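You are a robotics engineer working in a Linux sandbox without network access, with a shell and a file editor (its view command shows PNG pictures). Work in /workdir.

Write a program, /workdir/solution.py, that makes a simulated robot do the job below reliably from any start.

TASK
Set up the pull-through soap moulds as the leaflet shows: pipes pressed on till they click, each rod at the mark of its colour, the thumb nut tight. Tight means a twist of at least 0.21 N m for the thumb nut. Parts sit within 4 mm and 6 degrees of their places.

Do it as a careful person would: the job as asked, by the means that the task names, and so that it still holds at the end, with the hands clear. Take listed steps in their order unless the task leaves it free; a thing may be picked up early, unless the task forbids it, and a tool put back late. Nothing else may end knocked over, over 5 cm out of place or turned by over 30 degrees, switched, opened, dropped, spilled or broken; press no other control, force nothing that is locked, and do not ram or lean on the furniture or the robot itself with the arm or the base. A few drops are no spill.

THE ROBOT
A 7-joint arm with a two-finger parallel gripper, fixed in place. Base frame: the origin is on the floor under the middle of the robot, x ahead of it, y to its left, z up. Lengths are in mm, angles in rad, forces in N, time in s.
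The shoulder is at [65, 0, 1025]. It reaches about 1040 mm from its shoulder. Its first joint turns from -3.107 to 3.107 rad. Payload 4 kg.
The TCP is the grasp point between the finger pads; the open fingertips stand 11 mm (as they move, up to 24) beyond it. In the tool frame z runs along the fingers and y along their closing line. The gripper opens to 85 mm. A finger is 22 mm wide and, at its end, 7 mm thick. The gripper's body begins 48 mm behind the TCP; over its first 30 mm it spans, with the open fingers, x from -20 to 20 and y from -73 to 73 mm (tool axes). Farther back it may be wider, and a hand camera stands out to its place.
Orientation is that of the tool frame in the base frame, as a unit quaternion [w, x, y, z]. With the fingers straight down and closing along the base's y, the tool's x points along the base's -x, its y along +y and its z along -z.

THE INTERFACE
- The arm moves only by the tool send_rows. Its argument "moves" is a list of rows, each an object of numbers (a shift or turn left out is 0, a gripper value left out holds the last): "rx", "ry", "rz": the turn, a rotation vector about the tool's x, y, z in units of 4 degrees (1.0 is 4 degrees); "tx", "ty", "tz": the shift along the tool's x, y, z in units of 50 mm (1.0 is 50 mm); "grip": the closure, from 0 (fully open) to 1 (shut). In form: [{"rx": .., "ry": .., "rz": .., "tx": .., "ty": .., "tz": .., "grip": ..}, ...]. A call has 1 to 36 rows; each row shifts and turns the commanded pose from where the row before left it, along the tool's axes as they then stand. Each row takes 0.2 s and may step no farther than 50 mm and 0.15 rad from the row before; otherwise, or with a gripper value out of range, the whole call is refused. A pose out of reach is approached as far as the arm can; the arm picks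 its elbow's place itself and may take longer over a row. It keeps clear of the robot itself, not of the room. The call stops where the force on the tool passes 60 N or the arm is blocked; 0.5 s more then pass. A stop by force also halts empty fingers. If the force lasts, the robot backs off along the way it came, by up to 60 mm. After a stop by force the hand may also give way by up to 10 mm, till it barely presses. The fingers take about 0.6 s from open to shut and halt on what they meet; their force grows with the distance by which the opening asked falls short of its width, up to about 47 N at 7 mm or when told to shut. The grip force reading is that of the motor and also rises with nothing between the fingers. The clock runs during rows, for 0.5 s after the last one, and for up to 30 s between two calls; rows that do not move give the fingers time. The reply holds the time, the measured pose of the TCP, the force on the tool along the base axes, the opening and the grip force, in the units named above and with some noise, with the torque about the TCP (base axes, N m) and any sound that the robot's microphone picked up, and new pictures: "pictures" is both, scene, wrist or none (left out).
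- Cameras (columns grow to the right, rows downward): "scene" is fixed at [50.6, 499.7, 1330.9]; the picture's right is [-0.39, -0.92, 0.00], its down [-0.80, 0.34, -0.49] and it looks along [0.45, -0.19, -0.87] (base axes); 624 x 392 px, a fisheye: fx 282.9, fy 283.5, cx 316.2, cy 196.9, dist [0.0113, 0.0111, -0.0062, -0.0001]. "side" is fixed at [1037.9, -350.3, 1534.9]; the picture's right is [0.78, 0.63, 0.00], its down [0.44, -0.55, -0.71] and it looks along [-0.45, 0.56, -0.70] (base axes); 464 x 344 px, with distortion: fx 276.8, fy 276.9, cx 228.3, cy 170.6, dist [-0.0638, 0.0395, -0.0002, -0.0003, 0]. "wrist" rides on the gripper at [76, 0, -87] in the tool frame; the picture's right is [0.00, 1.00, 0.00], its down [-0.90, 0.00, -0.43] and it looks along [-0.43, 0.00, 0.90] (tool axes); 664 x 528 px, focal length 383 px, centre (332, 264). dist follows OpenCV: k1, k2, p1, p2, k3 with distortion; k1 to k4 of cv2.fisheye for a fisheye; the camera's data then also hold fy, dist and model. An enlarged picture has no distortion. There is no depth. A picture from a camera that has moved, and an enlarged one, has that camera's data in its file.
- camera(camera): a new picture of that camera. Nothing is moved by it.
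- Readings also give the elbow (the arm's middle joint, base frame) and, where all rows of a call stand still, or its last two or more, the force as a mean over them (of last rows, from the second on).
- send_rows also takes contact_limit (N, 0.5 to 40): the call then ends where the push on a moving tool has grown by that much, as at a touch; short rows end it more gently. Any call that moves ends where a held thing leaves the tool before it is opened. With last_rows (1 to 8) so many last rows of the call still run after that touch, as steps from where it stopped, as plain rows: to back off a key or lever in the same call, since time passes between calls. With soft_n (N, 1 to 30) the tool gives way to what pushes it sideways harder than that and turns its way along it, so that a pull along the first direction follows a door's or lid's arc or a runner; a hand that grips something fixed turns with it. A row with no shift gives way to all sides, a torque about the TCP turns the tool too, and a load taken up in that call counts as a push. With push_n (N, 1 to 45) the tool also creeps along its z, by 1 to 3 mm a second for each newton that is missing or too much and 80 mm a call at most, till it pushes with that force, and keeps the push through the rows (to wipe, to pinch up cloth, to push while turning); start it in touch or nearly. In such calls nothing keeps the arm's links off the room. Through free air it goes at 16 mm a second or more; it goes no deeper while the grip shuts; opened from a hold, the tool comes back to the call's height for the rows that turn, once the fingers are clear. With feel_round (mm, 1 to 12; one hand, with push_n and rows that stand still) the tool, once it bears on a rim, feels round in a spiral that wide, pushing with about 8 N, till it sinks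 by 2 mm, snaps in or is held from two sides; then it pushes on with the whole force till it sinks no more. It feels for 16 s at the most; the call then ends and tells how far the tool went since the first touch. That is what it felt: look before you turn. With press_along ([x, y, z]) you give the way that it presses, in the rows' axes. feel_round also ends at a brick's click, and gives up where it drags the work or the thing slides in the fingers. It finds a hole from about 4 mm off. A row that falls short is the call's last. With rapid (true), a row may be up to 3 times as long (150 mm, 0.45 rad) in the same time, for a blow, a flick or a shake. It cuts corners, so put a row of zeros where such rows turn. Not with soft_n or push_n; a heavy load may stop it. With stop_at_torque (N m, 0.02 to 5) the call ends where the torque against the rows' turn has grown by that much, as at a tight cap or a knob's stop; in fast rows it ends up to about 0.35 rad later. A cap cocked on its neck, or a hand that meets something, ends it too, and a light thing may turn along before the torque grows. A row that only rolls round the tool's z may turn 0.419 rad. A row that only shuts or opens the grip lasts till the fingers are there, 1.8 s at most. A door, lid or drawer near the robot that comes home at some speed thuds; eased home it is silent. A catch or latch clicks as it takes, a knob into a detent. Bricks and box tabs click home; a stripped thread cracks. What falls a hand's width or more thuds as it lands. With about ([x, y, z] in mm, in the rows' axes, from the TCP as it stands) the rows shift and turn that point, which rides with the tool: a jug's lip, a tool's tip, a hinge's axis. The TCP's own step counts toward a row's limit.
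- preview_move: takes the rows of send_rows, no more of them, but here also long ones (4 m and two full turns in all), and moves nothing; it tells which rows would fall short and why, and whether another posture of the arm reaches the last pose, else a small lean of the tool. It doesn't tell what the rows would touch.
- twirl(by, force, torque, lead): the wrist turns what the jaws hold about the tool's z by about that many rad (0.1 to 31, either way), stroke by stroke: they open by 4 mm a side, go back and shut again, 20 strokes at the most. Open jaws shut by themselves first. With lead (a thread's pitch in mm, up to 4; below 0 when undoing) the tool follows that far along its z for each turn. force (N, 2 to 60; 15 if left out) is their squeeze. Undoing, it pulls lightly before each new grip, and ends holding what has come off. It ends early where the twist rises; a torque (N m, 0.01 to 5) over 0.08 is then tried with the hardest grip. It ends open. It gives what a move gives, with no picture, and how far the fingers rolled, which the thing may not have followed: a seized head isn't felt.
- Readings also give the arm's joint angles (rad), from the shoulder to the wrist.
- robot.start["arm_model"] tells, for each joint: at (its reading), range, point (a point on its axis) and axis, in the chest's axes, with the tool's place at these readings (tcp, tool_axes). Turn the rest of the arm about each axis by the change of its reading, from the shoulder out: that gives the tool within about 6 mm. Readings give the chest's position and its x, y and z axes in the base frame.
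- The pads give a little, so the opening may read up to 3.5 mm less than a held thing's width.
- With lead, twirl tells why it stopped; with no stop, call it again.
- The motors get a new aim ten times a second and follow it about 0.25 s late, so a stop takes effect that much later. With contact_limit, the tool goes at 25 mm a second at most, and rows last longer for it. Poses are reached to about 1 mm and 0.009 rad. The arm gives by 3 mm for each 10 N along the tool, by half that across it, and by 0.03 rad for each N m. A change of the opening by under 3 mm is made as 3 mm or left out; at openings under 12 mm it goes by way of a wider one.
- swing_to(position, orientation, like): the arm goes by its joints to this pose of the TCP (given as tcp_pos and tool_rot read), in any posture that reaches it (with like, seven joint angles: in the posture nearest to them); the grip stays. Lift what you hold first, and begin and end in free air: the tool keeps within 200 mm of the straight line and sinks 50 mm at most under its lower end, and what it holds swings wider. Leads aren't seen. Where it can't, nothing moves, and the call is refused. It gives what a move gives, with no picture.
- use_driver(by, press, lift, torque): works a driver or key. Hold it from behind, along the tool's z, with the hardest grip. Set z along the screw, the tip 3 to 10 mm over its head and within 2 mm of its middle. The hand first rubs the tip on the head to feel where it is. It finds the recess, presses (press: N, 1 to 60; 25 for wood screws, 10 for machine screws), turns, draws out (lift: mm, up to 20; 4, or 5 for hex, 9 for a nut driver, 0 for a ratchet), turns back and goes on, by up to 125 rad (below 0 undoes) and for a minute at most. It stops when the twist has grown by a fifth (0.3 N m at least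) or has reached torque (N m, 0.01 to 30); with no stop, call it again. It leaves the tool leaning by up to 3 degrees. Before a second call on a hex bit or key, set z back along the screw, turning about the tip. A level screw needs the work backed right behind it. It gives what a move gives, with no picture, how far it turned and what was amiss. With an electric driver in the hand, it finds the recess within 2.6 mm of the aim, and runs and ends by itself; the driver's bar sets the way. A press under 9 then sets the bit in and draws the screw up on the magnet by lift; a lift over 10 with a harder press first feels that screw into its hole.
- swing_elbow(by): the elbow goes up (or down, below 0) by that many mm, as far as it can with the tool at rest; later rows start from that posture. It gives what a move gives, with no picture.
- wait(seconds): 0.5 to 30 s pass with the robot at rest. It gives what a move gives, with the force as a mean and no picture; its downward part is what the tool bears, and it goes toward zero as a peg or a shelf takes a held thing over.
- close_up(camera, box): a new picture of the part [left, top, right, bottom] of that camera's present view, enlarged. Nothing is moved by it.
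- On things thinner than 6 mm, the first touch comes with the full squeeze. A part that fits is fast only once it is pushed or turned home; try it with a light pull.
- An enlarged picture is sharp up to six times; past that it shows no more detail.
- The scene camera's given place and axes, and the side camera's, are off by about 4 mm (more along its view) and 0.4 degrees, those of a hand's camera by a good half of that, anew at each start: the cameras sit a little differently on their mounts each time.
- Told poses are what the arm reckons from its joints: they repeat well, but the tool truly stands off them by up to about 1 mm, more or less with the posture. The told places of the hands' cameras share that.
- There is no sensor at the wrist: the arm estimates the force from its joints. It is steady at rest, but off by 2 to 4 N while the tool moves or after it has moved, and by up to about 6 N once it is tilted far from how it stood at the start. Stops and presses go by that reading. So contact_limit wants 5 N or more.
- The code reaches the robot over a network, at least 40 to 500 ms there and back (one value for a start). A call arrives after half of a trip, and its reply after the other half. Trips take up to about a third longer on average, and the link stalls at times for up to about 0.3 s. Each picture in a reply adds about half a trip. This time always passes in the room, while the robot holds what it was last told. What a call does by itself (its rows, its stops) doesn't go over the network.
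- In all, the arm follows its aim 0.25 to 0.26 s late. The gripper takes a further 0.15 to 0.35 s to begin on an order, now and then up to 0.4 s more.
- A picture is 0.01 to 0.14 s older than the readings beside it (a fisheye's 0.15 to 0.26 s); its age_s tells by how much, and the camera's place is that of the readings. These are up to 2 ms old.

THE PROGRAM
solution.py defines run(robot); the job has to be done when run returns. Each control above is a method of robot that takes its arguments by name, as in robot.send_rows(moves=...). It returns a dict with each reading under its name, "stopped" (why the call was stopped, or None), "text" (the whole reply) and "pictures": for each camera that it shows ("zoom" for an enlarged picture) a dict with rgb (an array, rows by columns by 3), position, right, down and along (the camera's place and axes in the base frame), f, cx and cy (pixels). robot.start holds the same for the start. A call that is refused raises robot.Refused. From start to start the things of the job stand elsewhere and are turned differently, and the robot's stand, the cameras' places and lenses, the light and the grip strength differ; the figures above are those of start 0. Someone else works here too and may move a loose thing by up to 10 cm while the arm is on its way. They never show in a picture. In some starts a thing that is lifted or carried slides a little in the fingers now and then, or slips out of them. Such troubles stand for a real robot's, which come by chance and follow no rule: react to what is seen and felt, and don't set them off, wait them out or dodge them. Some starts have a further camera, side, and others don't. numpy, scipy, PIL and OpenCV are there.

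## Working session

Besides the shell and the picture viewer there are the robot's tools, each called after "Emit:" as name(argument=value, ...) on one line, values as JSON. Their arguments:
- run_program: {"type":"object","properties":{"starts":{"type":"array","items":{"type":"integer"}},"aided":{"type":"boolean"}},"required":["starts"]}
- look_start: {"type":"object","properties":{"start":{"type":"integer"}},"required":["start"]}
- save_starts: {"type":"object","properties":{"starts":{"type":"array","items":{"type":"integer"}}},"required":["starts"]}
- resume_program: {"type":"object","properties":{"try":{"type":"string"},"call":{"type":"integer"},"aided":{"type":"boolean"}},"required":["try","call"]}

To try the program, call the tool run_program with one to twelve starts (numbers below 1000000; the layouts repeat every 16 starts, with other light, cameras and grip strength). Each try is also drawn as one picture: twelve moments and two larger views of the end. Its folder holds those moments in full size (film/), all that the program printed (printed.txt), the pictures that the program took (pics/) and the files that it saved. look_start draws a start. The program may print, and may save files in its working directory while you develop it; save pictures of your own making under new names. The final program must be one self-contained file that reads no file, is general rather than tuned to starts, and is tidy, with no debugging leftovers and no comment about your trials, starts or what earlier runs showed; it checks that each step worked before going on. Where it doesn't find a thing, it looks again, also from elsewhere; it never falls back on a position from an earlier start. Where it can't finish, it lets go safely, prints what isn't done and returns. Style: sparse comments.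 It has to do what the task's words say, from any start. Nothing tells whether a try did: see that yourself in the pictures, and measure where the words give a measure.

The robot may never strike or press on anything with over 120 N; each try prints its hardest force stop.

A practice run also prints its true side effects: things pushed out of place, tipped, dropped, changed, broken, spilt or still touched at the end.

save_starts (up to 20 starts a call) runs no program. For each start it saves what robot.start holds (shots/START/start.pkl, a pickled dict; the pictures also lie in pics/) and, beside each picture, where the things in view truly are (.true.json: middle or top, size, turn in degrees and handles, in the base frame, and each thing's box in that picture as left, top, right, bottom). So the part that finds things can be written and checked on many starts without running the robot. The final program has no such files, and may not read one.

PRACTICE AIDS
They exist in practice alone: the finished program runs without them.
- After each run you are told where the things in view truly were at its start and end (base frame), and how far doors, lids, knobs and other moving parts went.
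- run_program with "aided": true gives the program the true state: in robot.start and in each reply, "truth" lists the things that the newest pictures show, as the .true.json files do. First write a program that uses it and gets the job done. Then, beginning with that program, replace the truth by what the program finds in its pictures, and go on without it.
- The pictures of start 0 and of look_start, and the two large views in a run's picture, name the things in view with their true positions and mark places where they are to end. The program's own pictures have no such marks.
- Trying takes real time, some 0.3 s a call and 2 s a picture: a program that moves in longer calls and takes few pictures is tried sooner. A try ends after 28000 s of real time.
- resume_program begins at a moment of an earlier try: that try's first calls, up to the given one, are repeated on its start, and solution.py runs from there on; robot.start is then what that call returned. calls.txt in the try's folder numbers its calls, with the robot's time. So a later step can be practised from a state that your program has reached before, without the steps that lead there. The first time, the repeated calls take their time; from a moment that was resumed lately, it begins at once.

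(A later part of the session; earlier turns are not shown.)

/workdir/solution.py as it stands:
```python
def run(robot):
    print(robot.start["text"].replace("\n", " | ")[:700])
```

Emit:
resume_program(try="037_start160", call=179)

```text
start 160: the program ran to its end; ended at 377 s after 0 calls; force stops 1, the hardest at 232 N; side effects: none; picture: runs/040_start160/film.png
truly, at the start (base frame, mm): column stand middle [515.0, 408.0, 832.0], turned -45.0 degrees; pipe bung middle [315.0, 345.0, 755.0], turned -38.0 degrees; pipe bung middle [386.0, 508.0, 755.0], turned 9.0 degrees; pipe bung middle [79.0, 642.0, 755.0], turned 13.0 degrees; pink pull rod middle [737.0, 154.0, 822.0], turned -50.0 degrees; green pull rod middle [693.0, 341.0, 814.0], turned 148.0 degrees; brown pull rod middle [860.0, -28.0, 755.0], turned -138.0 degrees; three-armed yoke middle [619.0, 74.0, 764.0], turned -50.0 degrees; clear pipe middle [212.0, 477.0, 776.0], turned 83.0 degrees; clear pipe middle [192.0, 580.0, 808.0], turned -45.0 degrees; clear pipe middle [292.0, 644.0, 776.0], turned -169.0 degrees; thumb nut middle [693.0, 19.0, 758.0], turned -50.0 degrees; pipe board middle [227.0, 545.0, 744.0], turned -45.0 degrees
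truly, at the end (base frame, mm): column stand middle [515.0, 408.0, 832.0], turned -45.0 degrees; pipe bung middle [530.0, 353.0, 773.0], turned -123.0 degrees; pipe bung middle [556.0, 448.0, 773.0], turned -42.0 degrees; pipe bung middle [459.0, 424.0, 774.0], turned -41.0 degrees; pink pull rod middle [737.0, 154.0, 822.0], turned -50.0 degrees; green pull rod middle [693.0, 341.0, 814.0], turned 148.0 degrees; brown pull rod middle [860.0, -28.0, 755.0], turned -138.0 degrees; three-armed yoke middle [619.0, 74.0, 764.0], turned -50.0 degrees; clear pipe middle [268.0, 451.0, 776.0], turned -24.0 degrees; clear pipe middle [556.0, 448.0, 836.0], turned -84.0 degrees; clear pipe middle [290.0, 641.0, 776.0], turned -118.0 degrees; thumb nut middle [693.0, 19.0, 758.0], turned -50.0 degrees; pipe board middle [227.0, 545.0, 744.0], turned -45.0 degrees
t: 377.4 | tcp_pos: [109.7, 419.2, 1079.8] | tool_rot: [-0.062, 0.504, 0.824, 0.251] | wrist_force: [1.0, 0.6, -1.4] | wrist_torque: [0.04, 0.06, 0.21] | grip_width: 85.2 | grasp_force: 0.0 | joint angles: [2.616, -0.159, 0.934, 1.97, 0.445, 0.817, 0.154] | elbow: [117.0, -23.9, 1441.1] | chest position: [-0.1, -0.2, 1024.8] | chest axes: [[1.0, 0.0, 0.0], [0.0, 1.0, 0.0], [0.0, 0.0, 1.0]] | stops so far: 1, the hardest at 232 N
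```

Emit:
resume_program(try="037_start160", call=111)

```text
start 160: the program ran to its end; ended at 251 s after 0 calls; force stops 0; side effects: none; picture: runs/041_start160/film.png
truly, at the start (base frame, mm): column stand middle [515.0, 408.0, 832.0], turned -45.0 degrees; pipe bung middle [315.0, 345.0, 755.0], turned -38.0 degrees; pipe bung middle [386.0, 508.0, 755.0], turned 9.0 degrees; pipe bung middle [79.0, 642.0, 755.0], turned 13.0 degrees; pink pull rod middle [737.0, 154.0, 822.0], turned -50.0 degrees; green pull rod middle [693.0, 341.0, 814.0], turned 148.0 degrees; brown pull rod middle [860.0, -28.0, 755.0], turned -138.0 degrees; three-armed yoke middle [619.0, 74.0, 764.0], turned -50.0 degrees; clear pipe middle [212.0, 477.0, 776.0], turned 83.0 degrees; clear pipe middle [192.0, 580.0, 808.0], turned -45.0 degrees; clear pipe middle [292.0, 644.0, 776.0], turned -169.0 degrees; thumb nut middle [693.0, 19.0, 758.0], turned -50.0 degrees; pipe board middle [227.0, 545.0, 744.0], turned -45.0 degrees
truly, at the end (base frame, mm): column stand middle [515.0, 408.0, 832.0], turned -45.0 degrees; pipe bung middle [341.0, 439.0, 755.0], turned -37.0 degrees; pipe bung middle [556.0, 449.0, 775.0], turned -43.0 degrees; pipe bung middle [459.0, 424.0, 774.0], turned -41.0 degrees; pink pull rod middle [737.0, 154.0, 822.0], turned -50.0 degrees; green pull rod middle [693.0, 341.0, 814.0], turned 148.0 degrees; brown pull rod middle [860.0, -28.0, 755.0], turned -138.0 degrees; three-armed yoke middle [619.0, 74.0, 764.0], turned -50.0 degrees; clear pipe middle [212.0, 477.0, 776.0], turned 83.0 degrees; clear pipe middle [192.0, 580.0, 808.0], turned -45.0 degrees; clear pipe middle [292.0, 644.0, 776.0], turned -169.0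 degrees; thumb nut middle [693.0, 19.0, 758.0], turned -50.0 degrees
t: 250.7 | tcp_pos: [323.4, 169.4, 1049.7] | tool_rot: [-0.238, 0.941, -0.219, 0.103] | wrist_force: [1.8, -0.9, -2.8] | mean force: [1.64, -0.92, -2.77] | wrist_torque: [0.25, 0.12, 0.17] | grip_width: 85.2 | grasp_force: 0.1 | joint angles: [0.248, -0.281, 0.0, 2.215, -0.44, 0.838, -0.471] | elbow: [-52.0, -33.9, 1429.1] | joints allow a turn about the tool's z of: [2.793, -5.585] | chest position: [-0.1, -0.2, 1024.8] | chest axes: [[1.0, 0.0, 0.0], [0.0, 1.0, 0.0], [0.0, 0.0, 1.0]]
```

Emit:
resume_program(try="037_start160", call=151)

```text
start 160: the program ran to its end; ended at 320 s after 0 calls; force stops 0; side effects: column pipe1 is still touched; picture: runs/042_start160/film.png
truly, at the start (base frame, mm): column stand middle [515.0, 408.0, 832.0], turned -45.0 degrees; pipe bung middle [315.0, 345.0, 755.0], turned -38.0 degrees; pipe bung middle [386.0, 508.0, 755.0], turned 9.0 degrees; pipe bung middle [79.0, 642.0, 755.0], turned 13.0 degrees; pink pull rod middle [737.0, 154.0, 822.0], turned -50.0 degrees; green pull rod middle [693.0, 341.0, 814.0], turned 148.0 degrees; brown pull rod middle [860.0, -28.0, 755.0], turned -138.0 degrees; three-armed yoke middle [619.0, 74.0, 764.0], turned -50.0 degrees; clear pipe middle [212.0, 477.0, 776.0], turned 83.0 degrees; clear pipe middle [192.0, 580.0, 808.0], turned -45.0 degrees; clear pipe middle [292.0, 644.0, 776.0], turned -169.0 degrees; thumb nut middle [693.0, 19.0, 758.0], turned -50.0 degrees; pipe board middle [227.0, 545.0, 744.0], turned -45.0 degrees
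truly, at the end (base frame, mm): column stand middle [515.0, 408.0, 832.0], turned -45.0 degrees; pipe bung middle [530.0, 353.0, 773.0], turned -123.0 degrees; pipe bung middle [556.0, 449.0, 775.0], turned -43.0 degrees; pipe bung middle [459.0, 424.0, 774.0], turned -41.0 degrees; pink pull rod middle [737.0, 154.0, 822.0], turned -50.0 degrees; green pull rod middle [693.0, 341.0, 814.0], turned 148.0 degrees; brown pull rod middle [860.0, -28.0, 755.0], turned -138.0 degrees; three-armed yoke middle [619.0, 74.0, 764.0], turned -50.0 degrees; clear pipe middle [268.0, 451.0, 776.0], turned -24.0 degrees; clear pipe middle [583.0, 434.0, 876.0], turned -86.0 degrees; clear pipe middle [290.0, 641.0, 776.0], turned -118.0 degrees; thumb nut middle [693.0, 19.0, 758.0], turned -50.0 degrees; pull-through mould leaflet middle [722.0, 561.0, 873.0], turned -36.0 degrees; pull rod board middle [660.0, 89.0, 749.0], turned -50.0 degrees; pipe board middle [227.0, 545.0, 744.0], turned -45.0 degrees
t: 319.5 | tcp_pos: [584.1, 435.0, 929.7] | tool_rot: [-0.003, 0.94, 0.342, 0.001] | wrist_force: [-1.8, 1.0, -1.1] | wrist_torque: [-0.25, -0.21, 0.03] | grip_width: 55.2 | grasp_force: 43.7 | joint angles: [0.644, 1.063, -0.204, 0.494, 0.175, 1.59, -0.044] | elbow: [357.0, 216.1, 1231.1] | chest position: [-0.1, -0.2, 1024.8] | chest axes: [[1.0, 0.0, 0.0], [0.0, 1.0, 0.0], [0.0, 0.0, 1.0]]
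```

Emit:
resume_program(try="037_start160", call=167)

```text
start 160: the program ran to its end; ended at 347 s after 0 calls; force stops 0; side effects: column pipe1 is still touched; picture: runs/043_start160/film.png
truly, at the start (base frame, mm): column stand middle [515.0, 408.0, 832.0], turned -45.0 degrees; pipe bung middle [315.0, 345.0, 755.0], turned -38.0 degrees; pipe bung middle [386.0, 508.0, 755.0], turned 9.0 degrees; pipe bung middle [79.0, 642.0, 755.0], turned 13.0 degrees; pink pull rod middle [737.0, 154.0, 822.0], turned -50.0 degrees; green pull rod middle [693.0, 341.0, 814.0], turned 148.0 degrees; brown pull rod middle [860.0, -28.0, 755.0], turned -138.0 degrees; three-armed yoke middle [619.0, 74.0, 764.0], turned -50.0 degrees; clear pipe middle [212.0, 477.0, 776.0], turned 83.0 degrees; clear pipe middle [192.0, 580.0, 808.0], turned -45.0 degrees; clear pipe middle [292.0, 644.0, 776.0], turned -169.0 degrees; thumb nut middle [693.0, 19.0, 758.0], turned -50.0 degrees; pipe board middle [227.0, 545.0, 744.0], turned -45.0 degrees
truly, at the end (base frame, mm): column stand middle [515.0, 408.0, 832.0], turned -45.0 degrees; pipe bung middle [530.0, 353.0, 773.0], turned -123.0 degrees; pipe bung middle [556.0, 449.0, 773.0], turned -43.0 degrees; pipe bung middle [459.0, 424.0, 774.0], turned -41.0 degrees; pink pull rod middle [737.0, 154.0, 822.0], turned -50.0 degrees; green pull rod middle [693.0, 341.0, 814.0], turned 148.0 degrees; brown pull rod middle [860.0, -28.0, 755.0], turned -138.0 degrees; three-armed yoke middle [619.0, 74.0, 764.0], turned -50.0 degrees; clear pipe middle [268.0, 451.0, 776.0], turned -24.0 degrees; clear pipe middle [556.0, 449.0, 836.0], turned -86.0 degrees; clear pipe middle [290.0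, 641.0, 776.0], turned -118.0 degrees; thumb nut middle [693.0, 19.0, 758.0], turned -50.0 degrees; pull-through mould leaflet middle [722.0, 561.0, 873.0], turned -36.0 degrees; pipe board middle [227.0, 545.0, 744.0], turned -45.0 degrees; pull rod board middle [660.0, 89.0, 749.0], turned -50.0 degrees
t: 347.0 | tcp_pos: [558.0, 450.6, 890.9] | tool_rot: [-0.003, 0.94, 0.341, 0.004] | wrist_force: [-0.8, 0.3, 40.1] | mean force: [-0.63, 0.39, 39.14] | wrist_torque: [-0.13, 0.2, 0.09] | grip_width: 55.2 | grasp_force: 44.2 | joint angles: [0.672, 1.031, -0.201, 0.686, 0.171, 1.426, -0.103] | elbow: [345.0, 220.1, 1242.1] | joints allow a turn about the tool's z of: [3.142, -3.316] | chest position: [-0.7, -0.7, 1024.7] | chest axes: [[1.0, 0.0, 0.0008], [0.0, 1.0, 0.0006], [-0.0008, -0.0006, 1.0]] | heard: snap
```

Emit:
resume_program(try="037_start160", call=178)

```text
start 160: the program ran to its end; ended at 370 s after 0 calls; force stops 1, the hardest at 232 N; side effects: none; picture: runs/044_start160/film.png
truly, at the start (base frame, mm): column stand middle [515.0, 408.0, 832.0], turned -45.0 degrees; pipe bung middle [315.0, 345.0, 755.0], turned -38.0 degrees; pipe bung middle [386.0, 508.0, 755.0], turned 9.0 degrees; pipe bung middle [79.0, 642.0, 755.0], turned 13.0 degrees; pink pull rod middle [737.0, 154.0, 822.0], turned -50.0 degrees; green pull rod middle [693.0, 341.0, 814.0], turned 148.0 degrees; brown pull rod middle [860.0, -28.0, 755.0], turned -138.0 degrees; three-armed yoke middle [619.0, 74.0, 764.0], turned -50.0 degrees; clear pipe middle [212.0, 477.0, 776.0], turned 83.0 degrees; clear pipe middle [192.0, 580.0, 808.0], turned -45.0 degrees; clear pipe middle [292.0, 644.0, 776.0], turned -169.0 degrees; thumb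 nut middle [693.0, 19.0, 758.0], turned -50.0 degrees; pipe board middle [227.0, 545.0, 744.0], turned -45.0 degrees
truly, at the end (base frame, mm): column stand middle [515.0, 408.0, 832.0], turned -45.0 degrees; pipe bung middle [530.0, 353.0, 773.0], turned -123.0 degrees; pipe bung middle [556.0, 448.0, 773.0], turned -42.0 degrees; pipe bung middle [459.0, 424.0, 774.0], turned -41.0 degrees; pink pull rod middle [737.0, 154.0, 822.0], turned -50.0 degrees; green pull rod middle [693.0, 341.0, 814.0], turned 148.0 degrees; brown pull rod middle [860.0, -28.0, 755.0], turned -138.0 degrees; three-armed yoke middle [619.0, 74.0, 764.0], turned -50.0 degrees; clear pipe middle [268.0, 451.0, 776.0], turned -24.0 degrees; clear pipe middle [556.0, 448.0, 836.0], turned -84.0 degrees; clear pipe middle [290.0, 641.0, 776.0], turned -118.0 degrees; thumb nut middle [693.0, 19.0, 758.0], turned -50.0 degrees
t: 369.8 | tcp_pos: [323.6, 418.6, 1417.0] | tool_rot: [-0.497, 0.811, 0.263, 0.164] | wrist_force: [0.3, 0.9, -2.1] | wrist_torque: [0.14, -0.11, 0.04] | grip_width: 85.2 | grasp_force: 0.0 | joint angles: [0.07, 0.026, -0.438, 1.185, -0.922, 1.323, 0.063] | elbow: [69.0, -4.9, 1445.1] | chest position: [-0.1, -0.2, 1024.8] | chest axes: [[1.0, 0.0, 0.0], [0.0, 1.0, 0.0], [0.0, 0.0, 1.0]] | stops so far: 1, the hardest at 232 N
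```

Emit:
resume_program(try="037_start160", call=174)

```text
start 160: the program ran to its end; ended at 360 s after 0 calls; force stops 1, the hardest at 232 N; side effects: none; picture: runs/045_start160/film.png
truly, at the start (base frame, mm): column stand middle [515.0, 408.0, 832.0], turned -45.0 degrees; pipe bung middle [315.0, 345.0, 755.0], turned -38.0 degrees; pipe bung middle [386.0, 508.0, 755.0], turned 9.0 degrees; pipe bung middle [79.0, 642.0, 755.0], turned 13.0 degrees; pink pull rod middle [737.0, 154.0, 822.0], turned -50.0 degrees; green pull rod middle [693.0, 341.0, 814.0], turned 148.0 degrees; brown pull rod middle [860.0, -28.0, 755.0], turned -138.0 degrees; three-armed yoke middle [619.0, 74.0, 764.0], turned -50.0 degrees; clear pipe middle [212.0, 477.0, 776.0], turned 83.0 degrees; clear pipe middle [192.0, 580.0, 808.0], turned -45.0 degrees; clear pipe middle [292.0, 644.0, 776.0], turned -169.0 degrees; thumb nut middle [693.0, 19.0, 758.0], turned -50.0 degrees; pipe board middle [227.0, 545.0, 744.0], turned -45.0 degrees
truly, at the end (base frame, mm): column stand middle [515.0, 408.0, 832.0], turned -45.0 degrees; pipe bung middle [530.0, 353.0, 773.0], turned -123.0 degrees; pipe bung middle [556.0, 448.0, 773.0], turned -42.0 degrees; pipe bung middle [459.0, 424.0, 774.0], turned -41.0 degrees; pink pull rod middle [737.0, 154.0, 822.0], turned -50.0 degrees; green pull rod middle [693.0, 341.0, 814.0], turned 148.0 degrees; brown pull rod middle [860.0, -28.0, 755.0], turned -138.0 degrees; three-armed yoke middle [619.0, 74.0, 764.0], turned -50.0 degrees; clear pipe middle [268.0, 451.0, 776.0], turned -24.0 degrees; clear pipe middle [556.0, 448.0, 836.0], turned -84.0 degrees; clear pipe middle [290.0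, 641.0, 776.0], turned -118.0 degrees; thumb nut middle [693.0, 19.0, 758.0], turned -50.0 degrees; pipe board middle [227.0, 545.0, 744.0], turned -45.0 degrees; pull-through mould leaflet middle [722.0, 561.0, 873.0], turned -36.0 degrees
t: 359.4 | tcp_pos: [362.7, 585.2, 1001.8] | tool_rot: [-0.094, 0.897, -0.221, -0.371] | wrist_force: [0.4, 2.1, -0.7] | wrist_torque: [-0.12, -0.08, 0.12] | grip_width: 85.2 | grasp_force: 0.0 | joint angles: [0.768, 1.114, -0.007, 0.426, -0.761, 1.812, -1.365] | elbow: [335.0, 258.1, 1211.1] | chest position: [-0.1, -0.2, 1024.8] | chest axes: [[1.0, 0.0, 0.0], [0.0, 1.0, 0.0], [0.0, 0.0, 1.0]] | stops so far: 1, the hardest at 232 N
```

Emit:
resume_program(try="037_start160", call=173)

```text
start 160: the program ran to its end; ended at 355 s after 0 calls; force stops 1, the hardest at 232 N; side effects: none; picture: runs/046_start160/film.png
truly, at the start (base frame, mm): column stand middle [515.0, 408.0, 832.0], turned -45.0 degrees; pipe bung middle [315.0, 345.0, 755.0], turned -38.0 degrees; pipe bung middle [386.0, 508.0, 755.0], turned 9.0 degrees; pipe bung middle [79.0, 642.0, 755.0], turned 13.0 degrees; pink pull rod middle [737.0, 154.0, 822.0], turned -50.0 degrees; green pull rod middle [693.0, 341.0, 814.0], turned 148.0 degrees; brown pull rod middle [860.0, -28.0, 755.0], turned -138.0 degrees; three-armed yoke middle [619.0, 74.0, 764.0], turned -50.0 degrees; clear pipe middle [212.0, 477.0, 776.0], turned 83.0 degrees; clear pipe middle [192.0, 580.0, 808.0], turned -45.0 degrees; clear pipe middle [292.0, 644.0, 776.0], turned -169.0 degrees; thumb nut middle [693.0, 19.0, 758.0], turned -50.0 degrees; pipe board middle [227.0, 545.0, 744.0], turned -45.0 degrees
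truly, at the end (base frame, mm): column stand middle [515.0, 408.0, 832.0], turned -45.0 degrees; pipe bung middle [530.0, 353.0, 773.0], turned -123.0 degrees; pipe bung middle [556.0, 448.0, 773.0], turned -42.0 degrees; pipe bung middle [459.0, 424.0, 774.0], turned -41.0 degrees; pink pull rod middle [737.0, 154.0, 822.0], turned -50.0 degrees; green pull rod middle [693.0, 341.0, 814.0], turned 148.0 degrees; brown pull rod middle [860.0, -28.0, 755.0], turned -138.0 degrees; three-armed yoke middle [619.0, 74.0, 764.0], turned -50.0 degrees; clear pipe middle [268.0, 451.0, 776.0], turned -24.0 degrees; clear pipe middle [556.0, 448.0, 836.0], turned -84.0 degrees; clear pipe middle [290.0, 641.0, 776.0], turned -118.0 degrees; thumb nut middle [693.0, 19.0, 758.0], turned -50.0 degrees; pull-through mould leaflet middle [722.0, 561.0, 873.0], turned -36.0 degrees; pipe board middle [227.0, 545.0, 744.0], turned -45.0 degrees; pull rod board middle [660.0, 89.0, 749.0], turned -50.0 degrees
t: 354.8 | tcp_pos: [548.7, 440.2, 962.9] | tool_rot: [0.006, 0.94, 0.339, -0.022] | wrist_force: [1.6, -1.1, -0.2] | wrist_torque: [0.09, 0.25, 0.1] | grip_width: 85.2 | grasp_force: 0.0 | joint angles: [0.689, 1.03, -0.192, 0.459, 0.157, 1.705, -0.082] | elbow: [341.0, 225.1, 1243.1] | joints allow a turn about the tool's z of: [3.142, -3.142] | chest position: [-0.1, -0.2, 1024.8] | chest axes: [[1.0, 0.0, 0.0], [0.0, 1.0, 0.0], [0.0, 0.0, 1.0]] | stops so far: 1, the hardest at 232 N
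```

Emit:
resume_program(try="037_start160", call=170)

```text
start 160: the program ran to its end; ended at 352 s after 0 calls; force stops 1, the hardest at 232 N; side effects: none; picture: runs/047_start160/film.png
truly, at the start (base frame, mm): column stand middle [515.0, 408.0, 832.0], turned -45.0 degrees; pipe bung middle [315.0, 345.0, 755.0], turned -38.0 degrees; pipe bung middle [386.0, 508.0, 755.0], turned 9.0 degrees; pipe bung middle [79.0, 642.0, 755.0], turned 13.0 degrees; pink pull rod middle [737.0, 154.0, 822.0], turned -50.0 degrees; green pull rod middle [693.0, 341.0, 814.0], turned 148.0 degrees; brown pull rod middle [860.0, -28.0, 755.0], turned -138.0 degrees; three-armed yoke middle [619.0, 74.0, 764.0], turned -50.0 degrees; clear pipe middle [212.0, 477.0, 776.0], turned 83.0 degrees; clear pipe middle [192.0, 580.0, 808.0], turned -45.0 degrees; clear pipe middle [292.0, 644.0, 776.0], turned -169.0 degrees; thumb nut middle [693.0, 19.0, 758.0], turned -50.0 degrees; pipe board middle [227.0, 545.0, 744.0], turned -45.0 degrees
truly, at the end (base frame, mm): column stand middle [515.0, 408.0, 832.0], turned -45.0 degrees; pipe bung middle [530.0, 353.0, 773.0], turned -123.0 degrees; pipe bung middle [556.0, 448.0, 773.0], turned -42.0 degrees; pipe bung middle [459.0, 424.0, 774.0], turned -41.0 degrees; pink pull rod middle [737.0, 154.0, 822.0], turned -50.0 degrees; green pull rod middle [693.0, 341.0, 814.0], turned 148.0 degrees; brown pull rod middle [860.0, -28.0, 755.0], turned -138.0 degrees; three-armed yoke middle [619.0, 74.0, 764.0], turned -50.0 degrees; clear pipe middle [268.0, 451.0, 776.0], turned -24.0 degrees; clear pipe middle [556.0, 448.0, 836.0], turned -84.0 degrees; clear pipe middle [290.0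, 641.0, 776.0], turned -118.0 degrees; thumb nut middle [693.0, 19.0, 758.0], turned -50.0 degrees; pull-through mould leaflet middle [722.0, 561.0, 873.0], turned -36.0 degrees; pipe board middle [227.0, 545.0, 744.0], turned -45.0 degrees; pull rod board middle [660.0, 89.0, 749.0], turned -50.0 degrees
t: 351.6 | tcp_pos: [553.7, 444.4, 935.6] | tool_rot: [0.006, 0.94, 0.339, -0.023] | wrist_force: [1.6, -0.8, -1.5] | wrist_torque: [0.07, 0.22, -0.03] | grip_width: 69.2 | grasp_force: 0.0 | joint angles: [0.686, 1.056, -0.194, 0.489, 0.161, 1.651, -0.084] | elbow: [346.0, 228.1, 1233.1] | joints allow a turn about the tool's z of: [3.142, -3.316] | chest position: [-0.1, -0.2, 1024.8] | chest axes: [[1.0, 0.0, 0.0], [0.0, 1.0, 0.0], [0.0, 0.0, 1.0]] | stops so far: 1, the hardest at 232 N
```

```bash
cd /workdir && cat > probe.py <<'E'
def run(robot):
    s = robot.start
    print({k: s[k] for k in s if k not in ("pictures", "arm_model", "text", "chest axes", "chest position", "truth")})
E
cp probe.py solution.py; ls runs/047_start160/film; sed -n 160,175p runs/037_start160/calls.txt; grep -h -B1 -A12 "heard: snap" runs/038_start160/replies.txt | head -0; python3 - <<'E'
t=open('/workdir/runs/038_start160/replies.txt').read().split('\n\n')
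k=[i for i,r in enumerate(t) if 'snap' in r][0]
for r in t[k-1:k+5]:
    print(' | '.join(l for l in r.split('\n') if not l.startswith(('chest','elbow','joints allow','wrist_torque'))))
E
```

```text
00_344s.png
01_344s.png
02_344s.png
03_344s.png
04_344s.png
05_344s.png
06_352s.png
07_352s.png
08_352s.png
09_352s.png
10_352s.png
11_352s.png
160 332.3 s send_rows
161 335.2 s send_rows
162 336.2 s send_rows
163 339.1 s send_rows
164 340.2 s send_rows
165 343.1 s send_rows
166 344.1 s send_rows
167 347.0 s send_rows
168 348.0 s send_rows
169 349.4 s send_rows
170 351.6 s send_rows
171 351.8 s camera
172 353.6 s send_rows
173 354.8 s send_rows
174 359.4 s swing_to
175 359.6 s camera
t: 324.4 | tcp_pos: [556.9, 449.5, 889.7] | tool_rot: [-0.001, 0.94, 0.34, -0.003] | wrist_force: [0.4, 0.3, 32.8] | grip_width: 55.2 | grasp_force: 43.8 | joint angles: [0.719, 1.031, -0.045, 0.674, 0.035, 1.442, -0.052]
t: 327.3 | tcp_pos: [556.5, 449.3, 868.5] | tool_rot: [0.0, 0.94, 0.342, -0.003] | wrist_force: [1.8, -0.8, 33.1] | mean force: [1.94, 0.06, 33.58] | grip_width: 54.8 | grasp_force: 42.8 | joint angles: [0.719, 1.044, -0.045, 0.719, 0.038, 1.386, -0.051] | heard: snap
t: 328.2 | tcp_pos: [556.5, 449.3, 868.5] | tool_rot: [0.0, 0.94, 0.34, -0.003] | wrist_force: [1.7, -0.8, 33.0] | grip_width: 54.8 | grasp_force: 42.4 | joint angles: [0.719, 1.044, -0.045, 0.719, 0.037, 1.386, -0.054]
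t: 330.0 | tcp_pos: [556.8, 449.4, 867.4] | tool_rot: [0.0, 0.94, 0.34, -0.004] | wrist_force: [-0.4, -0.7, 0.7] | mean force: [-0.5, -1.04, 0.85] | grip_width: 69.2 | grasp_force: 0.1 | joint angles: [0.717, 1.045, -0.045, 0.717, 0.037, 1.388, -0.054]
t: 332.2 | tcp_pos: [552.4, 446.4, 918.5] | tool_rot: [0.006, 0.94, 0.339, -0.018] | wrist_force: [0.9, -1.6, -1.2] | grip_width: 69.2 | grasp_force: 0.1 | joint angles: [0.723, 1.04, -0.044, 0.565, 0.035, 1.576, -0.052]
t: 334.2 | tcp_pos: [552.5, 446.4, 918.2] | tool_rot: [0.007, 0.94, 0.339, -0.019] | wrist_force: [0.9, -1.6, -1.0] | mean force: [0.91, -1.56, -0.93] | grip_width: 85.2 | grasp_force: 0.0 | joint angles: [0.723, 1.04, -0.044, 0.564, 0.035, 1.576, -0.052]
```

Emit:
resume_program(try="037_start160", call=169)

```text
start 160: the program ran to its end; ended at 350 s after 0 calls; force stops 1, the hardest at 232 N; side effects: column pipe1 is still touched; picture: runs/048_start160/film.png
truly, at the start (base frame, mm): column stand middle [515.0, 408.0, 832.0], turned -45.0 degrees; pipe bung middle [315.0, 345.0, 755.0], turned -38.0 degrees; pipe bung middle [386.0, 508.0, 755.0], turned 9.0 degrees; pipe bung middle [79.0, 642.0, 755.0], turned 13.0 degrees; pink pull rod middle [737.0, 154.0, 822.0], turned -50.0 degrees; green pull rod middle [693.0, 341.0, 814.0], turned 148.0 degrees; brown pull rod middle [860.0, -28.0, 755.0], turned -138.0 degrees; three-armed yoke middle [619.0, 74.0, 764.0], turned -50.0 degrees; clear pipe middle [212.0, 477.0, 776.0], turned 83.0 degrees; clear pipe middle [192.0, 580.0, 808.0], turned -45.0 degrees; clear pipe middle [292.0, 644.0, 776.0], turned -169.0 degrees; thumb nut middle [693.0, 19.0, 758.0], turned -50.0 degrees; pipe board middle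 [227.0, 545.0, 744.0], turned -45.0 degrees
truly, at the end (base frame, mm): column stand middle [515.0, 408.0, 832.0], turned -45.0 degrees; pipe bung middle [530.0, 353.0, 773.0], turned -123.0 degrees; pipe bung middle [556.0, 448.0, 773.0], turned -42.0 degrees; pipe bung middle [459.0, 424.0, 774.0], turned -41.0 degrees; pink pull rod middle [737.0, 154.0, 822.0], turned -50.0 degrees; green pull rod middle [693.0, 341.0, 814.0], turned 148.0 degrees; brown pull rod middle [860.0, -28.0, 755.0], turned -138.0 degrees; three-armed yoke middle [619.0, 74.0, 764.0], turned -50.0 degrees; clear pipe middle [268.0, 451.0, 776.0], turned -24.0 degrees; clear pipe middle [557.0, 448.0, 836.0], turned -84.0 degrees; clear pipe middle [290.0, 641.0, 776.0], turned -118.0 degrees; thumb nut middle [693.0, 19.0, 758.0], turned -50.0 degrees; pull-through mould leaflet middle [722.0, 561.0, 873.0], turned -36.0 degrees; pipe board middle [227.0, 545.0, 744.0], turned -45.0 degrees; pull rod board middle [660.0, 89.0, 749.0], turned -50.0 degrees
{'stopped': 'stopped in row 1: the force on the tool passed its limit at 232 N (the readings are from after the stop); the commanded pose is now the measured one', 't': 349.4, 'tcp_pos': [551.2, 441.9, 856.7], 'tool_rot': [0.005, 0.94, 0.339, -0.022], 'wrist_force': [0.4, 0.3, -0.8], 'mean force': [0.64, 1.92, 37.21], 'wrist_torque': [-0.18, -0.01, 0.03], 'grip_width': 69.2, 'grasp_force': 0.6, 'joint angles': [0.667, 1.072, -0.199, 0.712, 0.168, 1.414, -0.106], 'elbow': [353.0, 224.1, 1228.1], "joints allow a turn about the tool's z of": [3.142, -3.316], 'stops so far': '1, the hardest at 232 N', 'stopped in row 1': 'the force on the tool passed its limit at 232 N (the readings are from after the stop); the commanded pose is now the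 measured one'}
```

Emit:
resume_program(try="037_start160", call=168)

```text
start 160: the program ran to its end; ended at 348 s after 0 calls; force stops 0; side effects: column pipe1 is still touched; picture: runs/049_start160/film.png
truly, at the start (base frame, mm): column stand middle [515.0, 408.0, 832.0], turned -45.0 degrees; pipe bung middle [315.0, 345.0, 755.0], turned -38.0 degrees; pipe bung middle [386.0, 508.0, 755.0], turned 9.0 degrees; pipe bung middle [79.0, 642.0, 755.0], turned 13.0 degrees; pink pull rod middle [737.0, 154.0, 822.0], turned -50.0 degrees; green pull rod middle [693.0, 341.0, 814.0], turned 148.0 degrees; brown pull rod middle [860.0, -28.0, 755.0], turned -138.0 degrees; three-armed yoke middle [619.0, 74.0, 764.0], turned -50.0 degrees; clear pipe middle [212.0, 477.0, 776.0], turned 83.0 degrees; clear pipe middle [192.0, 580.0, 808.0], turned -45.0 degrees; clear pipe middle [292.0, 644.0, 776.0], turned -169.0 degrees; thumb nut middle [693.0, 19.0, 758.0], turned -50.0 degrees; pipe board middle [227.0, 545.0, 744.0], turned -45.0 degrees
truly, at the end (base frame, mm): column stand middle [515.0, 408.0, 832.0], turned -45.0 degrees; pipe bung middle [530.0, 353.0, 773.0], turned -123.0 degrees; pipe bung middle [556.0, 449.0, 773.0], turned -43.0 degrees; pipe bung middle [459.0, 424.0, 774.0], turned -41.0 degrees; pink pull rod middle [737.0, 154.0, 822.0], turned -50.0 degrees; green pull rod middle [693.0, 341.0, 814.0], turned 148.0 degrees; brown pull rod middle [860.0, -28.0, 755.0], turned -138.0 degrees; three-armed yoke middle [619.0, 74.0, 764.0], turned -50.0 degrees; clear pipe middle [268.0, 451.0, 776.0], turned -24.0 degrees; clear pipe middle [556.0, 449.0, 836.0], turned -86.0 degrees; clear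 pipe middle [290.0, 641.0, 776.0], turned -118.0 degrees; thumb nut middle [693.0, 19.0, 758.0], turned -50.0 degrees; pull-through mould leaflet middle [722.0, 561.0, 873.0], turned -36.0 degrees; pipe board middle [227.0, 545.0, 744.0], turned -45.0 degrees; pull rod board middle [660.0, 89.0, 749.0], turned -50.0 degrees
{'stopped': None, 't': 348.0, 'tcp_pos': [558.1, 450.5, 890.8], 'tool_rot': [-0.003, 0.94, 0.341, 0.002], 'wrist_force': [1.1, 2.9, 39.1], 'wrist_torque': [0.06, 0.0, 0.06], 'grip_width': 55.2, 'grasp_force': 43.9, 'joint angles': [0.672, 1.035, -0.201, 0.679, 0.169, 1.433, -0.103], 'elbow': [346.0, 221.1, 1241.1], "joints allow a turn about the tool's z of": [3.142, -3.316]}
```

```bash
cd /workdir && cat > x4.py <<'E'
import glob,re,sys
def parse(r):
    d=dict(l.split(': ',1) for l in r.split('\n') if ': ' in l)
    return d
for f in sorted(sum((glob.glob(f'runs/{p}*/replies.txt') for p in sys.argv[1:]),[])):
    t=[parse(r) for r in open(f).read().split('\n\n') if r.strip()]
    for k,d in enumerate(t):
        if 'snap' in d.get('heard',''):
            print(f.split('/')[1][4:].replace('start',''), ' '.join(('*' if x is d else '')+'%.0f/%.0f/%.0f'%(eval(x['tcp_pos'])[2],eval(x['wrist_force'])[2],float(x['grip_width'])) for x in t[k-2:k+4]))
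E
python3 x4.py 035 038
```

```text
128 892/19/55 892/19/55 *891/27/55 891/26/55 891/-0/69 948/-1/69
128 890/20/55 890/18/55 *889/27/55 889/25/55 889/-0/69 950/0/69
128 891/20/56 891/17/56 *890/27/56 890/27/56 890/0/70 950/-0/70
129 890/20/56 890/19/56 *889/27/56 889/26/56 889/-1/70 954/-2/70
129 892/3/56 891/1/56 *889/18/56 889/17/56 890/-2/70 960/-1/70
129 892/1/55 891/-2/55 *889/19/55 889/19/55 889/-2/69 957/-2/69
130 885/32/56 885/30/56 *867/38/55 867/38/55 866/-2/69 920/-1/69
130 891/20/55 891/19/55 *890/27/55 889/25/55 889/-0/69 954/-2/69
130 891/20/56 891/18/56 *890/28/56 890/25/56 890/-1/70 953/-2/70
131 892/20/56 892/19/56 *891/27/56 891/25/56 891/0/70 951/1/70
131 892/18/56 892/18/56 *891/28/56 891/26/56 890/1/70 952/1/70
131 890/27/56 890/26/56 *886/33/56 886/32/56 886/0/70 945/2/70
132 888/33/55 888/40/55 *887/39/55 888/-0/69 941/-2/69 941/-2/85
132 892/-2/56 891/0/56 *889/19/56 889/19/56 889/-1/69 960/-1/69
132 890/19/55 890/20/55 *889/28/55 889/25/55 889/-1/69 955/-2/69
133 892/27/56 892/27/56 *888/33/56 887/32/56 887/0/70 939/-1/70
133 891/26/55 892/27/55 *891/34/55 891/31/55 891/-1/69 947/0/69
133 890/27/55 890/25/55 *888/34/55 889/33/55 887/-0/69 944/-1/69
134 891/27/55 891/24/55 *890/34/55 890/32/55 864/2/69 944/1/69
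134 891/35/55 891/32/55 *890/41/55 890/40/55 891/1/69 944/1/69
134 889/20/55 889/18/55 *888/26/55 888/26/55 887/3/70 949/0/70
135 891/20/55 891/18/55 *890/27/55 890/26/55 890/-0/69 952/-2/69
135 890/27/55 890/27/55 *889/34/55 889/35/55 889/0/69 950/-1/69
135 891/35/55 891/32/55 *890/40/55 890/40/55 891/1/69 944/-2/69
136 878/37/56 877/37/56 *866/45/56 866/45/56 867/0/69 920/-1/69
136 889/26/56 889/25/56 *888/34/56 888/34/56 888/0/69 949/-1/69
136 887/33/56 887/32/56 *879/41/55 879/39/55 879/0/69 933/-1/69
137 890/28/55 890/27/55 *889/35/55 889/34/55 889/0/69 948/-1/69
137 872/32/56 872/33/56 *866/45/56 866/43/56 867/-0/69 924/-1/69
137 890/20/55 890/19/55 *889/28/55 889/25/55 889/0/69 952/-1/69
138 893/41/55 893/38/55 *892/44/55 892/45/55 892/2/69 939/0/69
138 890/28/56 889/34/56 *887/32/56 888/1/70 949/1/70 948/1/85
138 889/35/55 889/32/55 *888/40/55 888/39/55 888/-1/69 941/0/69
160 890/34/56 890/33/55 *868/33/55 868/33/55 867/1/69 918/-1/69
160 890/27/56 890/27/56 *889/34/56 889/32/56 889/-0/70 945/-2/70
160 890/27/56 890/27/56 *884/31/56 884/31/56 884/-1/69 939/-2/69
```

```bash
cd /workdir && cat > x5.py <<'E'
import glob,sys,numpy as np
from scipy.spatial.transform import Rotation as Rot
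def show(run,nth,a=9,b=5):
    t=[dict(l.split(': ',1) for l in r.split('\n') if ': ' in l) for r in open(glob.glob(f'runs/{run}*/replies.txt')[0]).read().split('\n\n') if r.strip()]
    k=[i for i,d in enumerate(t) if 'snap' in d.get('heard','')][nth]
    R0=None; print(run,nth)
    for d in t[max(k-a,0):k+b]:
        w,x,y,z=eval(d['tool_rot']); R=Rot.from_quat([x,y,z,w]); R0=R if R0 is None else R0
        print(' ',d['t'],d['tcp_pos'],np.degrees((R*R0.inv()).as_rotvec()).round(1),'F',d['wrist_force'],'w',d['grip_width'],d.get('heard',''),[k[:14] for k in d if k.startswith('stopped')] or '')
if __name__=='__main__':
    for s in sys.argv[1:]:
        r,n,*ab=s.split(':'); show(r,int(n),*map(int,ab))
E
python3 x5.py 035_start134:0:7:5 035_start138:0:10:4 035_start129:1:3:4
```

```text
035_start134 0
  489.0 [380.3, 526.5, 903.2] [0. 0. 0.] F [-0.5, -0.1, 0.6] w 55.1  
  492.4 [380.3, 526.2, 891.6] [-0.  -0.2 -0. ] F [0.3, 0.0, 1.9] w 55.1  
  493.9 [380.6, 526.7, 891.1] [ 0.1 -0.1 -0. ] F [0.3, -0.2, 1.6] w 55.1  ['stopped in row']
  497.0 [381.6, 528.6, 890.7] [ 0.1 -0.3 -0.1] F [-1.5, -2.7, 19.5] w 55.1  
  498.0 [381.2, 528.1, 890.7] [ 0.3 -0.6 -0.1] F [0.2, -0.8, 19.0] w 55.1  
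  501.1 [381.7, 529.4, 890.6] [ 0.5 -0.7 -0.1] F [-1.5, -2.2, 27.0] w 55.1  
  502.4 [381.3, 529.0, 890.7] [ 0.7 -0.9  0.4] F [0.3, 0.3, 24.5] w 55.1  
  505.6 [381.3, 529.3, 889.7] [ 0.6 -0.9  0.6] F [-1.8, -4.5, 34.0] w 55.1 snap 
  506.9 [381.1, 529.1, 889.6] [ 0.4 -0.8  0.1] F [0.8, -2.2, 31.6] w 55.1  
  508.2 [376.8, 523.2, 863.9] [-1.7  0.7 -0.4] F [-0.3, 1.3, 2.0] w 69.3  
  510.5 [374.3, 515.0, 943.6] [-1.7  0.7 -0.4] F [0.7, 0.5, 1.2] w 69.3  
  513.0 [374.2, 515.0, 943.2] [-1.8  0.6 -0.4] F [0.6, 0.5, 1.1] w 85.1  
035_start138 0
  328.2 [465.5, 413.6, 901.6] [0. 0. 0.] F [0.1, 0.4, -0.6] w 55.2  ['stopped in row']
  346.1 [466.8, 413.0, 893.2] [-0.1  0.5 -0.7] F [-3.1, 3.3, 6.4] w 55.2  
  349.0 [466.7, 413.5, 893.0] [-0.1  0.3 -0.1] F [-5.9, 0.8, 19.5] w 55.2  
  350.0 [467.1, 413.0, 893.0] [ 0.1  0.4 -0.5] F [-6.5, 1.8, 18.1] w 55.2  
  352.9 [467.7, 413.6, 893.2] [ 0.3  0.4 -0.5] F [-8.2, 0.8, 27.8] w 55.2  
  353.8 [467.8, 414.0, 893.2] [ 0.1  0.3 -0.8] F [-6.6, 1.1, 27.2] w 55.2  
  356.7 [468.1, 413.9, 893.0] [ 0.3  0.4 -0.8] F [-7.2, 0.8, 34.0] w 55.2  
  357.6 [467.2, 414.3, 892.8] [ 0.2 -0.1 -0.6] F [-5.6, 0.7, 34.0] w 55.2  
  360.6 [467.5, 414.5, 892.6] [ 0.2 -0.3 -0.6] F [-5.5, 0.9, 40.7] w 55.2  
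  361.5 [468.4, 414.7, 892.7] [ 0.2  0.4 -0.7] F [-1.3, 2.9, 37.6] w 55.2  
  364.4 [468.0, 414.4, 891.8] [ 0.2  0.1 -0.7] F [-4.1, 0.9, 44.1] w 55.2 snap 
  365.3 [467.8, 414.1, 891.7] [ 0.2  0.1 -0.8] F [-2.7, 2.9, 44.6] w 55.2  
  367.7 [468.1, 414.2, 892.1] [ 0.   0.3 -0.6] F [0.4, 1.1, 1.6] w 69.3  
  370.0 [465.4, 408.0, 939.1] [-1.9  1.7 -1.2] F [-0.6, 1.0, 0.1] w 69.3  
035_start129 1
  474.0 [452.3, 33.8, 902.8] [0. 0. 0.] F [0.0, -0.1, -1.4] w 55.5  
  477.0 [452.7, 33.9, 892.3] [ 0.1  0.  -0. ] F [0.2, 1.3, 3.1] w 55.5  
  478.3 [453.0, 34.0, 891.1] [0. 0. 0.] F [-0.6, 1.3, 1.1] w 55.5  ['stopped in row']
  481.1 [454.7, 34.1, 889.2] [ 0.1 -0.3  0.1] F [-2.3, -0.9, 18.0] w 55.5 snap 
  481.9 [454.5, 33.8, 889.2] [ 0.4 -0.5  0. ] F [0.3, -1.6, 17.1] w 55.5  
  483.7 [454.1, 34.0, 889.5] [ 0.2 -0.3  0.1] F [0.6, -0.5, -1.5] w 69.6  
  485.9 [450.4, 33.9, 959.6] [0.3 0.4 0.1] F [0.0, 1.8, -1.1] w 69.6  
```

```bash
cd /workdir && cat > solution.py <<'E'
def run(robot):
    def say(tag, r):
        print(tag, r["tcp_pos"], r["tool_rot"], "F", r["wrist_force"], "w", r["grip_width"], r.get("heard", ""), (r["stopped"] or "")[:60])
        return r
    def rows(tag, m, **k):
        return say(tag, robot.send_rows(moves=m, pictures="none", **k))
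    z0 = robot.start["tcp_pos"][2]
    for ease, n, force in ((4, 12, 41), (4, 6, 45), (2, 12, 35), (4, 12, 9), (3, 12, None)):
        rows(f"ease {ease} {n}", [{}] * n, push_n=ease)
        rows(" open", [{"grip": 1 - 69 / 85}])
        r = rows(" up20", [{"tz": -0.2}] * 2)
        if force:
            rows(" down", [{"tz": (r["tcp_pos"][2] - z0) / 200}] * 4)
            rows(" shut", [{"grip": 1}])
            rows(f" push {force}", [{}] * 12, push_n=force)
E
```

```text
(no output)
```

Emit:
resume_program(try="037_start160", call=168)

```text
start 160: the program ran to its end; ended at 404 s after 27 calls; force stops 0; side effects: none; picture: runs/050_start160/film.png
truly, at the start (base frame, mm): column stand middle [515.0, 408.0, 832.0], turned -45.0 degrees; pipe bung middle [315.0, 345.0, 755.0], turned -38.0 degrees; pipe bung middle [386.0, 508.0, 755.0], turned 9.0 degrees; pipe bung middle [79.0, 642.0, 755.0], turned 13.0 degrees; pink pull rod middle [737.0, 154.0, 822.0], turned -50.0 degrees; green pull rod middle [693.0, 341.0, 814.0], turned 148.0 degrees; brown pull rod middle [860.0, -28.0, 755.0], turned -138.0 degrees; three-armed yoke middle [619.0, 74.0, 764.0], turned -50.0 degrees; clear pipe middle [212.0, 477.0, 776.0], turned 83.0 degrees; clear pipe middle [192.0, 580.0, 808.0], turned -45.0 degrees; clear pipe middle [292.0, 644.0, 776.0], turned -169.0 degrees; thumb nut middle [693.0, 19.0, 758.0], turned -50.0 degrees; pipe board middle [227.0, 545.0, 744.0], turned -45.0 degrees
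truly, at the end (base frame, mm): column stand middle [515.0, 408.0, 832.0], turned -45.0 degrees; pipe bung middle [530.0, 353.0, 773.0], turned -123.0 degrees; pipe bung middle [557.0, 449.0, 773.0], turned -42.0 degrees; pipe bung middle [459.0, 424.0, 774.0], turned -41.0 degrees; pink pull rod middle [737.0, 154.0, 822.0], turned -50.0 degrees; green pull rod middle [693.0, 341.0, 814.0], turned 148.0 degrees; brown pull rod middle [860.0, -28.0, 755.0], turned -138.0 degrees; three-armed yoke middle [619.0, 74.0, 764.0], turned -50.0 degrees; clear pipe middle [268.0, 451.0, 776.0], turned -24.0 degrees; clear pipe middle [557.0, 449.0, 836.0], turned -85.0 degrees; clear pipe middle [290.0, 641.0, 776.0], turned -118.0 degrees; thumb nut middle [693.0, 19.0, 758.0], turned -50.0 degrees; pull-through mould leaflet middle [722.0, 561.0, 873.0], turned -36.0 degrees; pipe board middle [227.0, 545.0, 744.0], turned -45.0 degrees; pull rod board middle [660.0, 89.0, 749.0], turned -50.0 degrees
ease 4 12 [555.7, 447.0, 891.6] [0.002, 0.94, 0.341, -0.01] F [2.3, 4.0, 3.2] w 55.2  
 open [555.8, 446.9, 891.6] [0.002, 0.94, 0.341, -0.01] F [-0.2, 0.1, -1.0] w 69.2  
 up20 [553.7, 444.3, 906.3] [0.009, 0.94, 0.341, -0.018] F [-0.8, 0.4, -1.9] w 69.2  
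 down [553.7, 444.2, 890.1] [0.009, 0.94, 0.341, -0.018] F [-0.1, -1.9, -0.9] w 69.2  
 shut [553.7, 444.3, 890.6] [0.009, 0.94, 0.341, -0.018] F [-0.3, -1.7, -1.0] w 55.2  
 push 41 [554.9, 446.8, 889.4] [0.001, 0.94, 0.34, -0.004] F [-7.7, -4.9, 41.8] w 55.2  
ease 4 6 [554.8, 446.2, 890.0] [0.003, 0.94, 0.342, -0.011] F [0.4, 1.4, 4.2] w 55.2  
 open [554.8, 446.2, 890.0] [0.003, 0.94, 0.342, -0.011] F [-0.3, -0.7, -0.6] w 69.2  
 up20 [554.0, 444.0, 905.2] [0.005, 0.94, 0.342, -0.02] F [-0.5, -0.1, 0.3] w 69.2  
 down [553.7, 443.8, 890.4] [0.005, 0.94, 0.342, -0.02] F [-0.5, 0.1, -0.2] w 69.2  
 shut [553.8, 444.2, 890.9] [0.005, 0.94, 0.342, -0.019] F [-0.5, -0.2, 0.2] w 55.2  
 push 45 [554.8, 446.7, 890.2] [-0.002, 0.94, 0.34, -0.003] F [-7.6, -6.4, 45.4] w 55.2  
ease 2 12 [554.2, 445.4, 890.6] [0.002, 0.94, 0.341, -0.013] F [2.7, 2.9, 1.0] w 55.2  
 open [554.2, 443.9, 890.6] [0.007, 0.94, 0.341, -0.019] F [1.0, 0.3, 0.2] w 69.2  
 up20 [554.3, 444.4, 911.0] [0.007, 0.94, 0.341, -0.019] F [1.5, 0.0, -2.2] w 69.2  
 down [553.3, 443.7, 889.4] [0.007, 0.94, 0.34, -0.02] F [0.3, -0.1, -1.2] w 69.2  
 shut [553.4, 443.9, 890.4] [0.007, 0.94, 0.341, -0.019] F [0.8, -0.7, -1.1] w 55.2  
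 push 35 [554.2, 446.4, 889.7] [0.002, 0.941, 0.34, -0.006] F [-5.5, -4.5, 35.1] w 55.2  
ease 4 12 [554.6, 445.6, 890.3] [0.002, 0.94, 0.342, -0.011] F [1.8, 1.2, 3.0] w 55.2  
 open [554.6, 445.7, 890.3] [0.002, 0.94, 0.342, -0.011] F [1.3, -0.3, -2.1] w 69.2  
 up20 [554.0, 443.8, 905.0] [0.004, 0.94, 0.342, -0.019] F [0.0, -1.1, -2.0] w 69.2  
 down [553.8, 444.1, 891.0] [0.004, 0.94, 0.342, -0.02] F [0.7, 1.2, -0.2] w 69.2  
 shut [554.1, 443.8, 890.5] [0.008, 0.94, 0.341, -0.018] F [0.4, 0.8, 0.0] w 55.2  
 push 9 [553.5, 444.0, 890.0] [0.008, 0.94, 0.341, -0.016] F [-0.8, 0.6, 9.4] w 55.2  
ease 3 12 [553.8, 444.1, 890.1] [0.008, 0.94, 0.341, -0.017] F [-0.4, 0.2, 2.8] w 55.2  
 open [553.4, 443.5, 887.6] [0.005, 0.94, 0.341, -0.019] F [0.5, -0.4, 0.6] w 69.2  
 up20 [554.0, 443.9, 907.2] [0.005, 0.939, 0.342, -0.019] F [0.5, -0.5, -1.1] w 69.2
```

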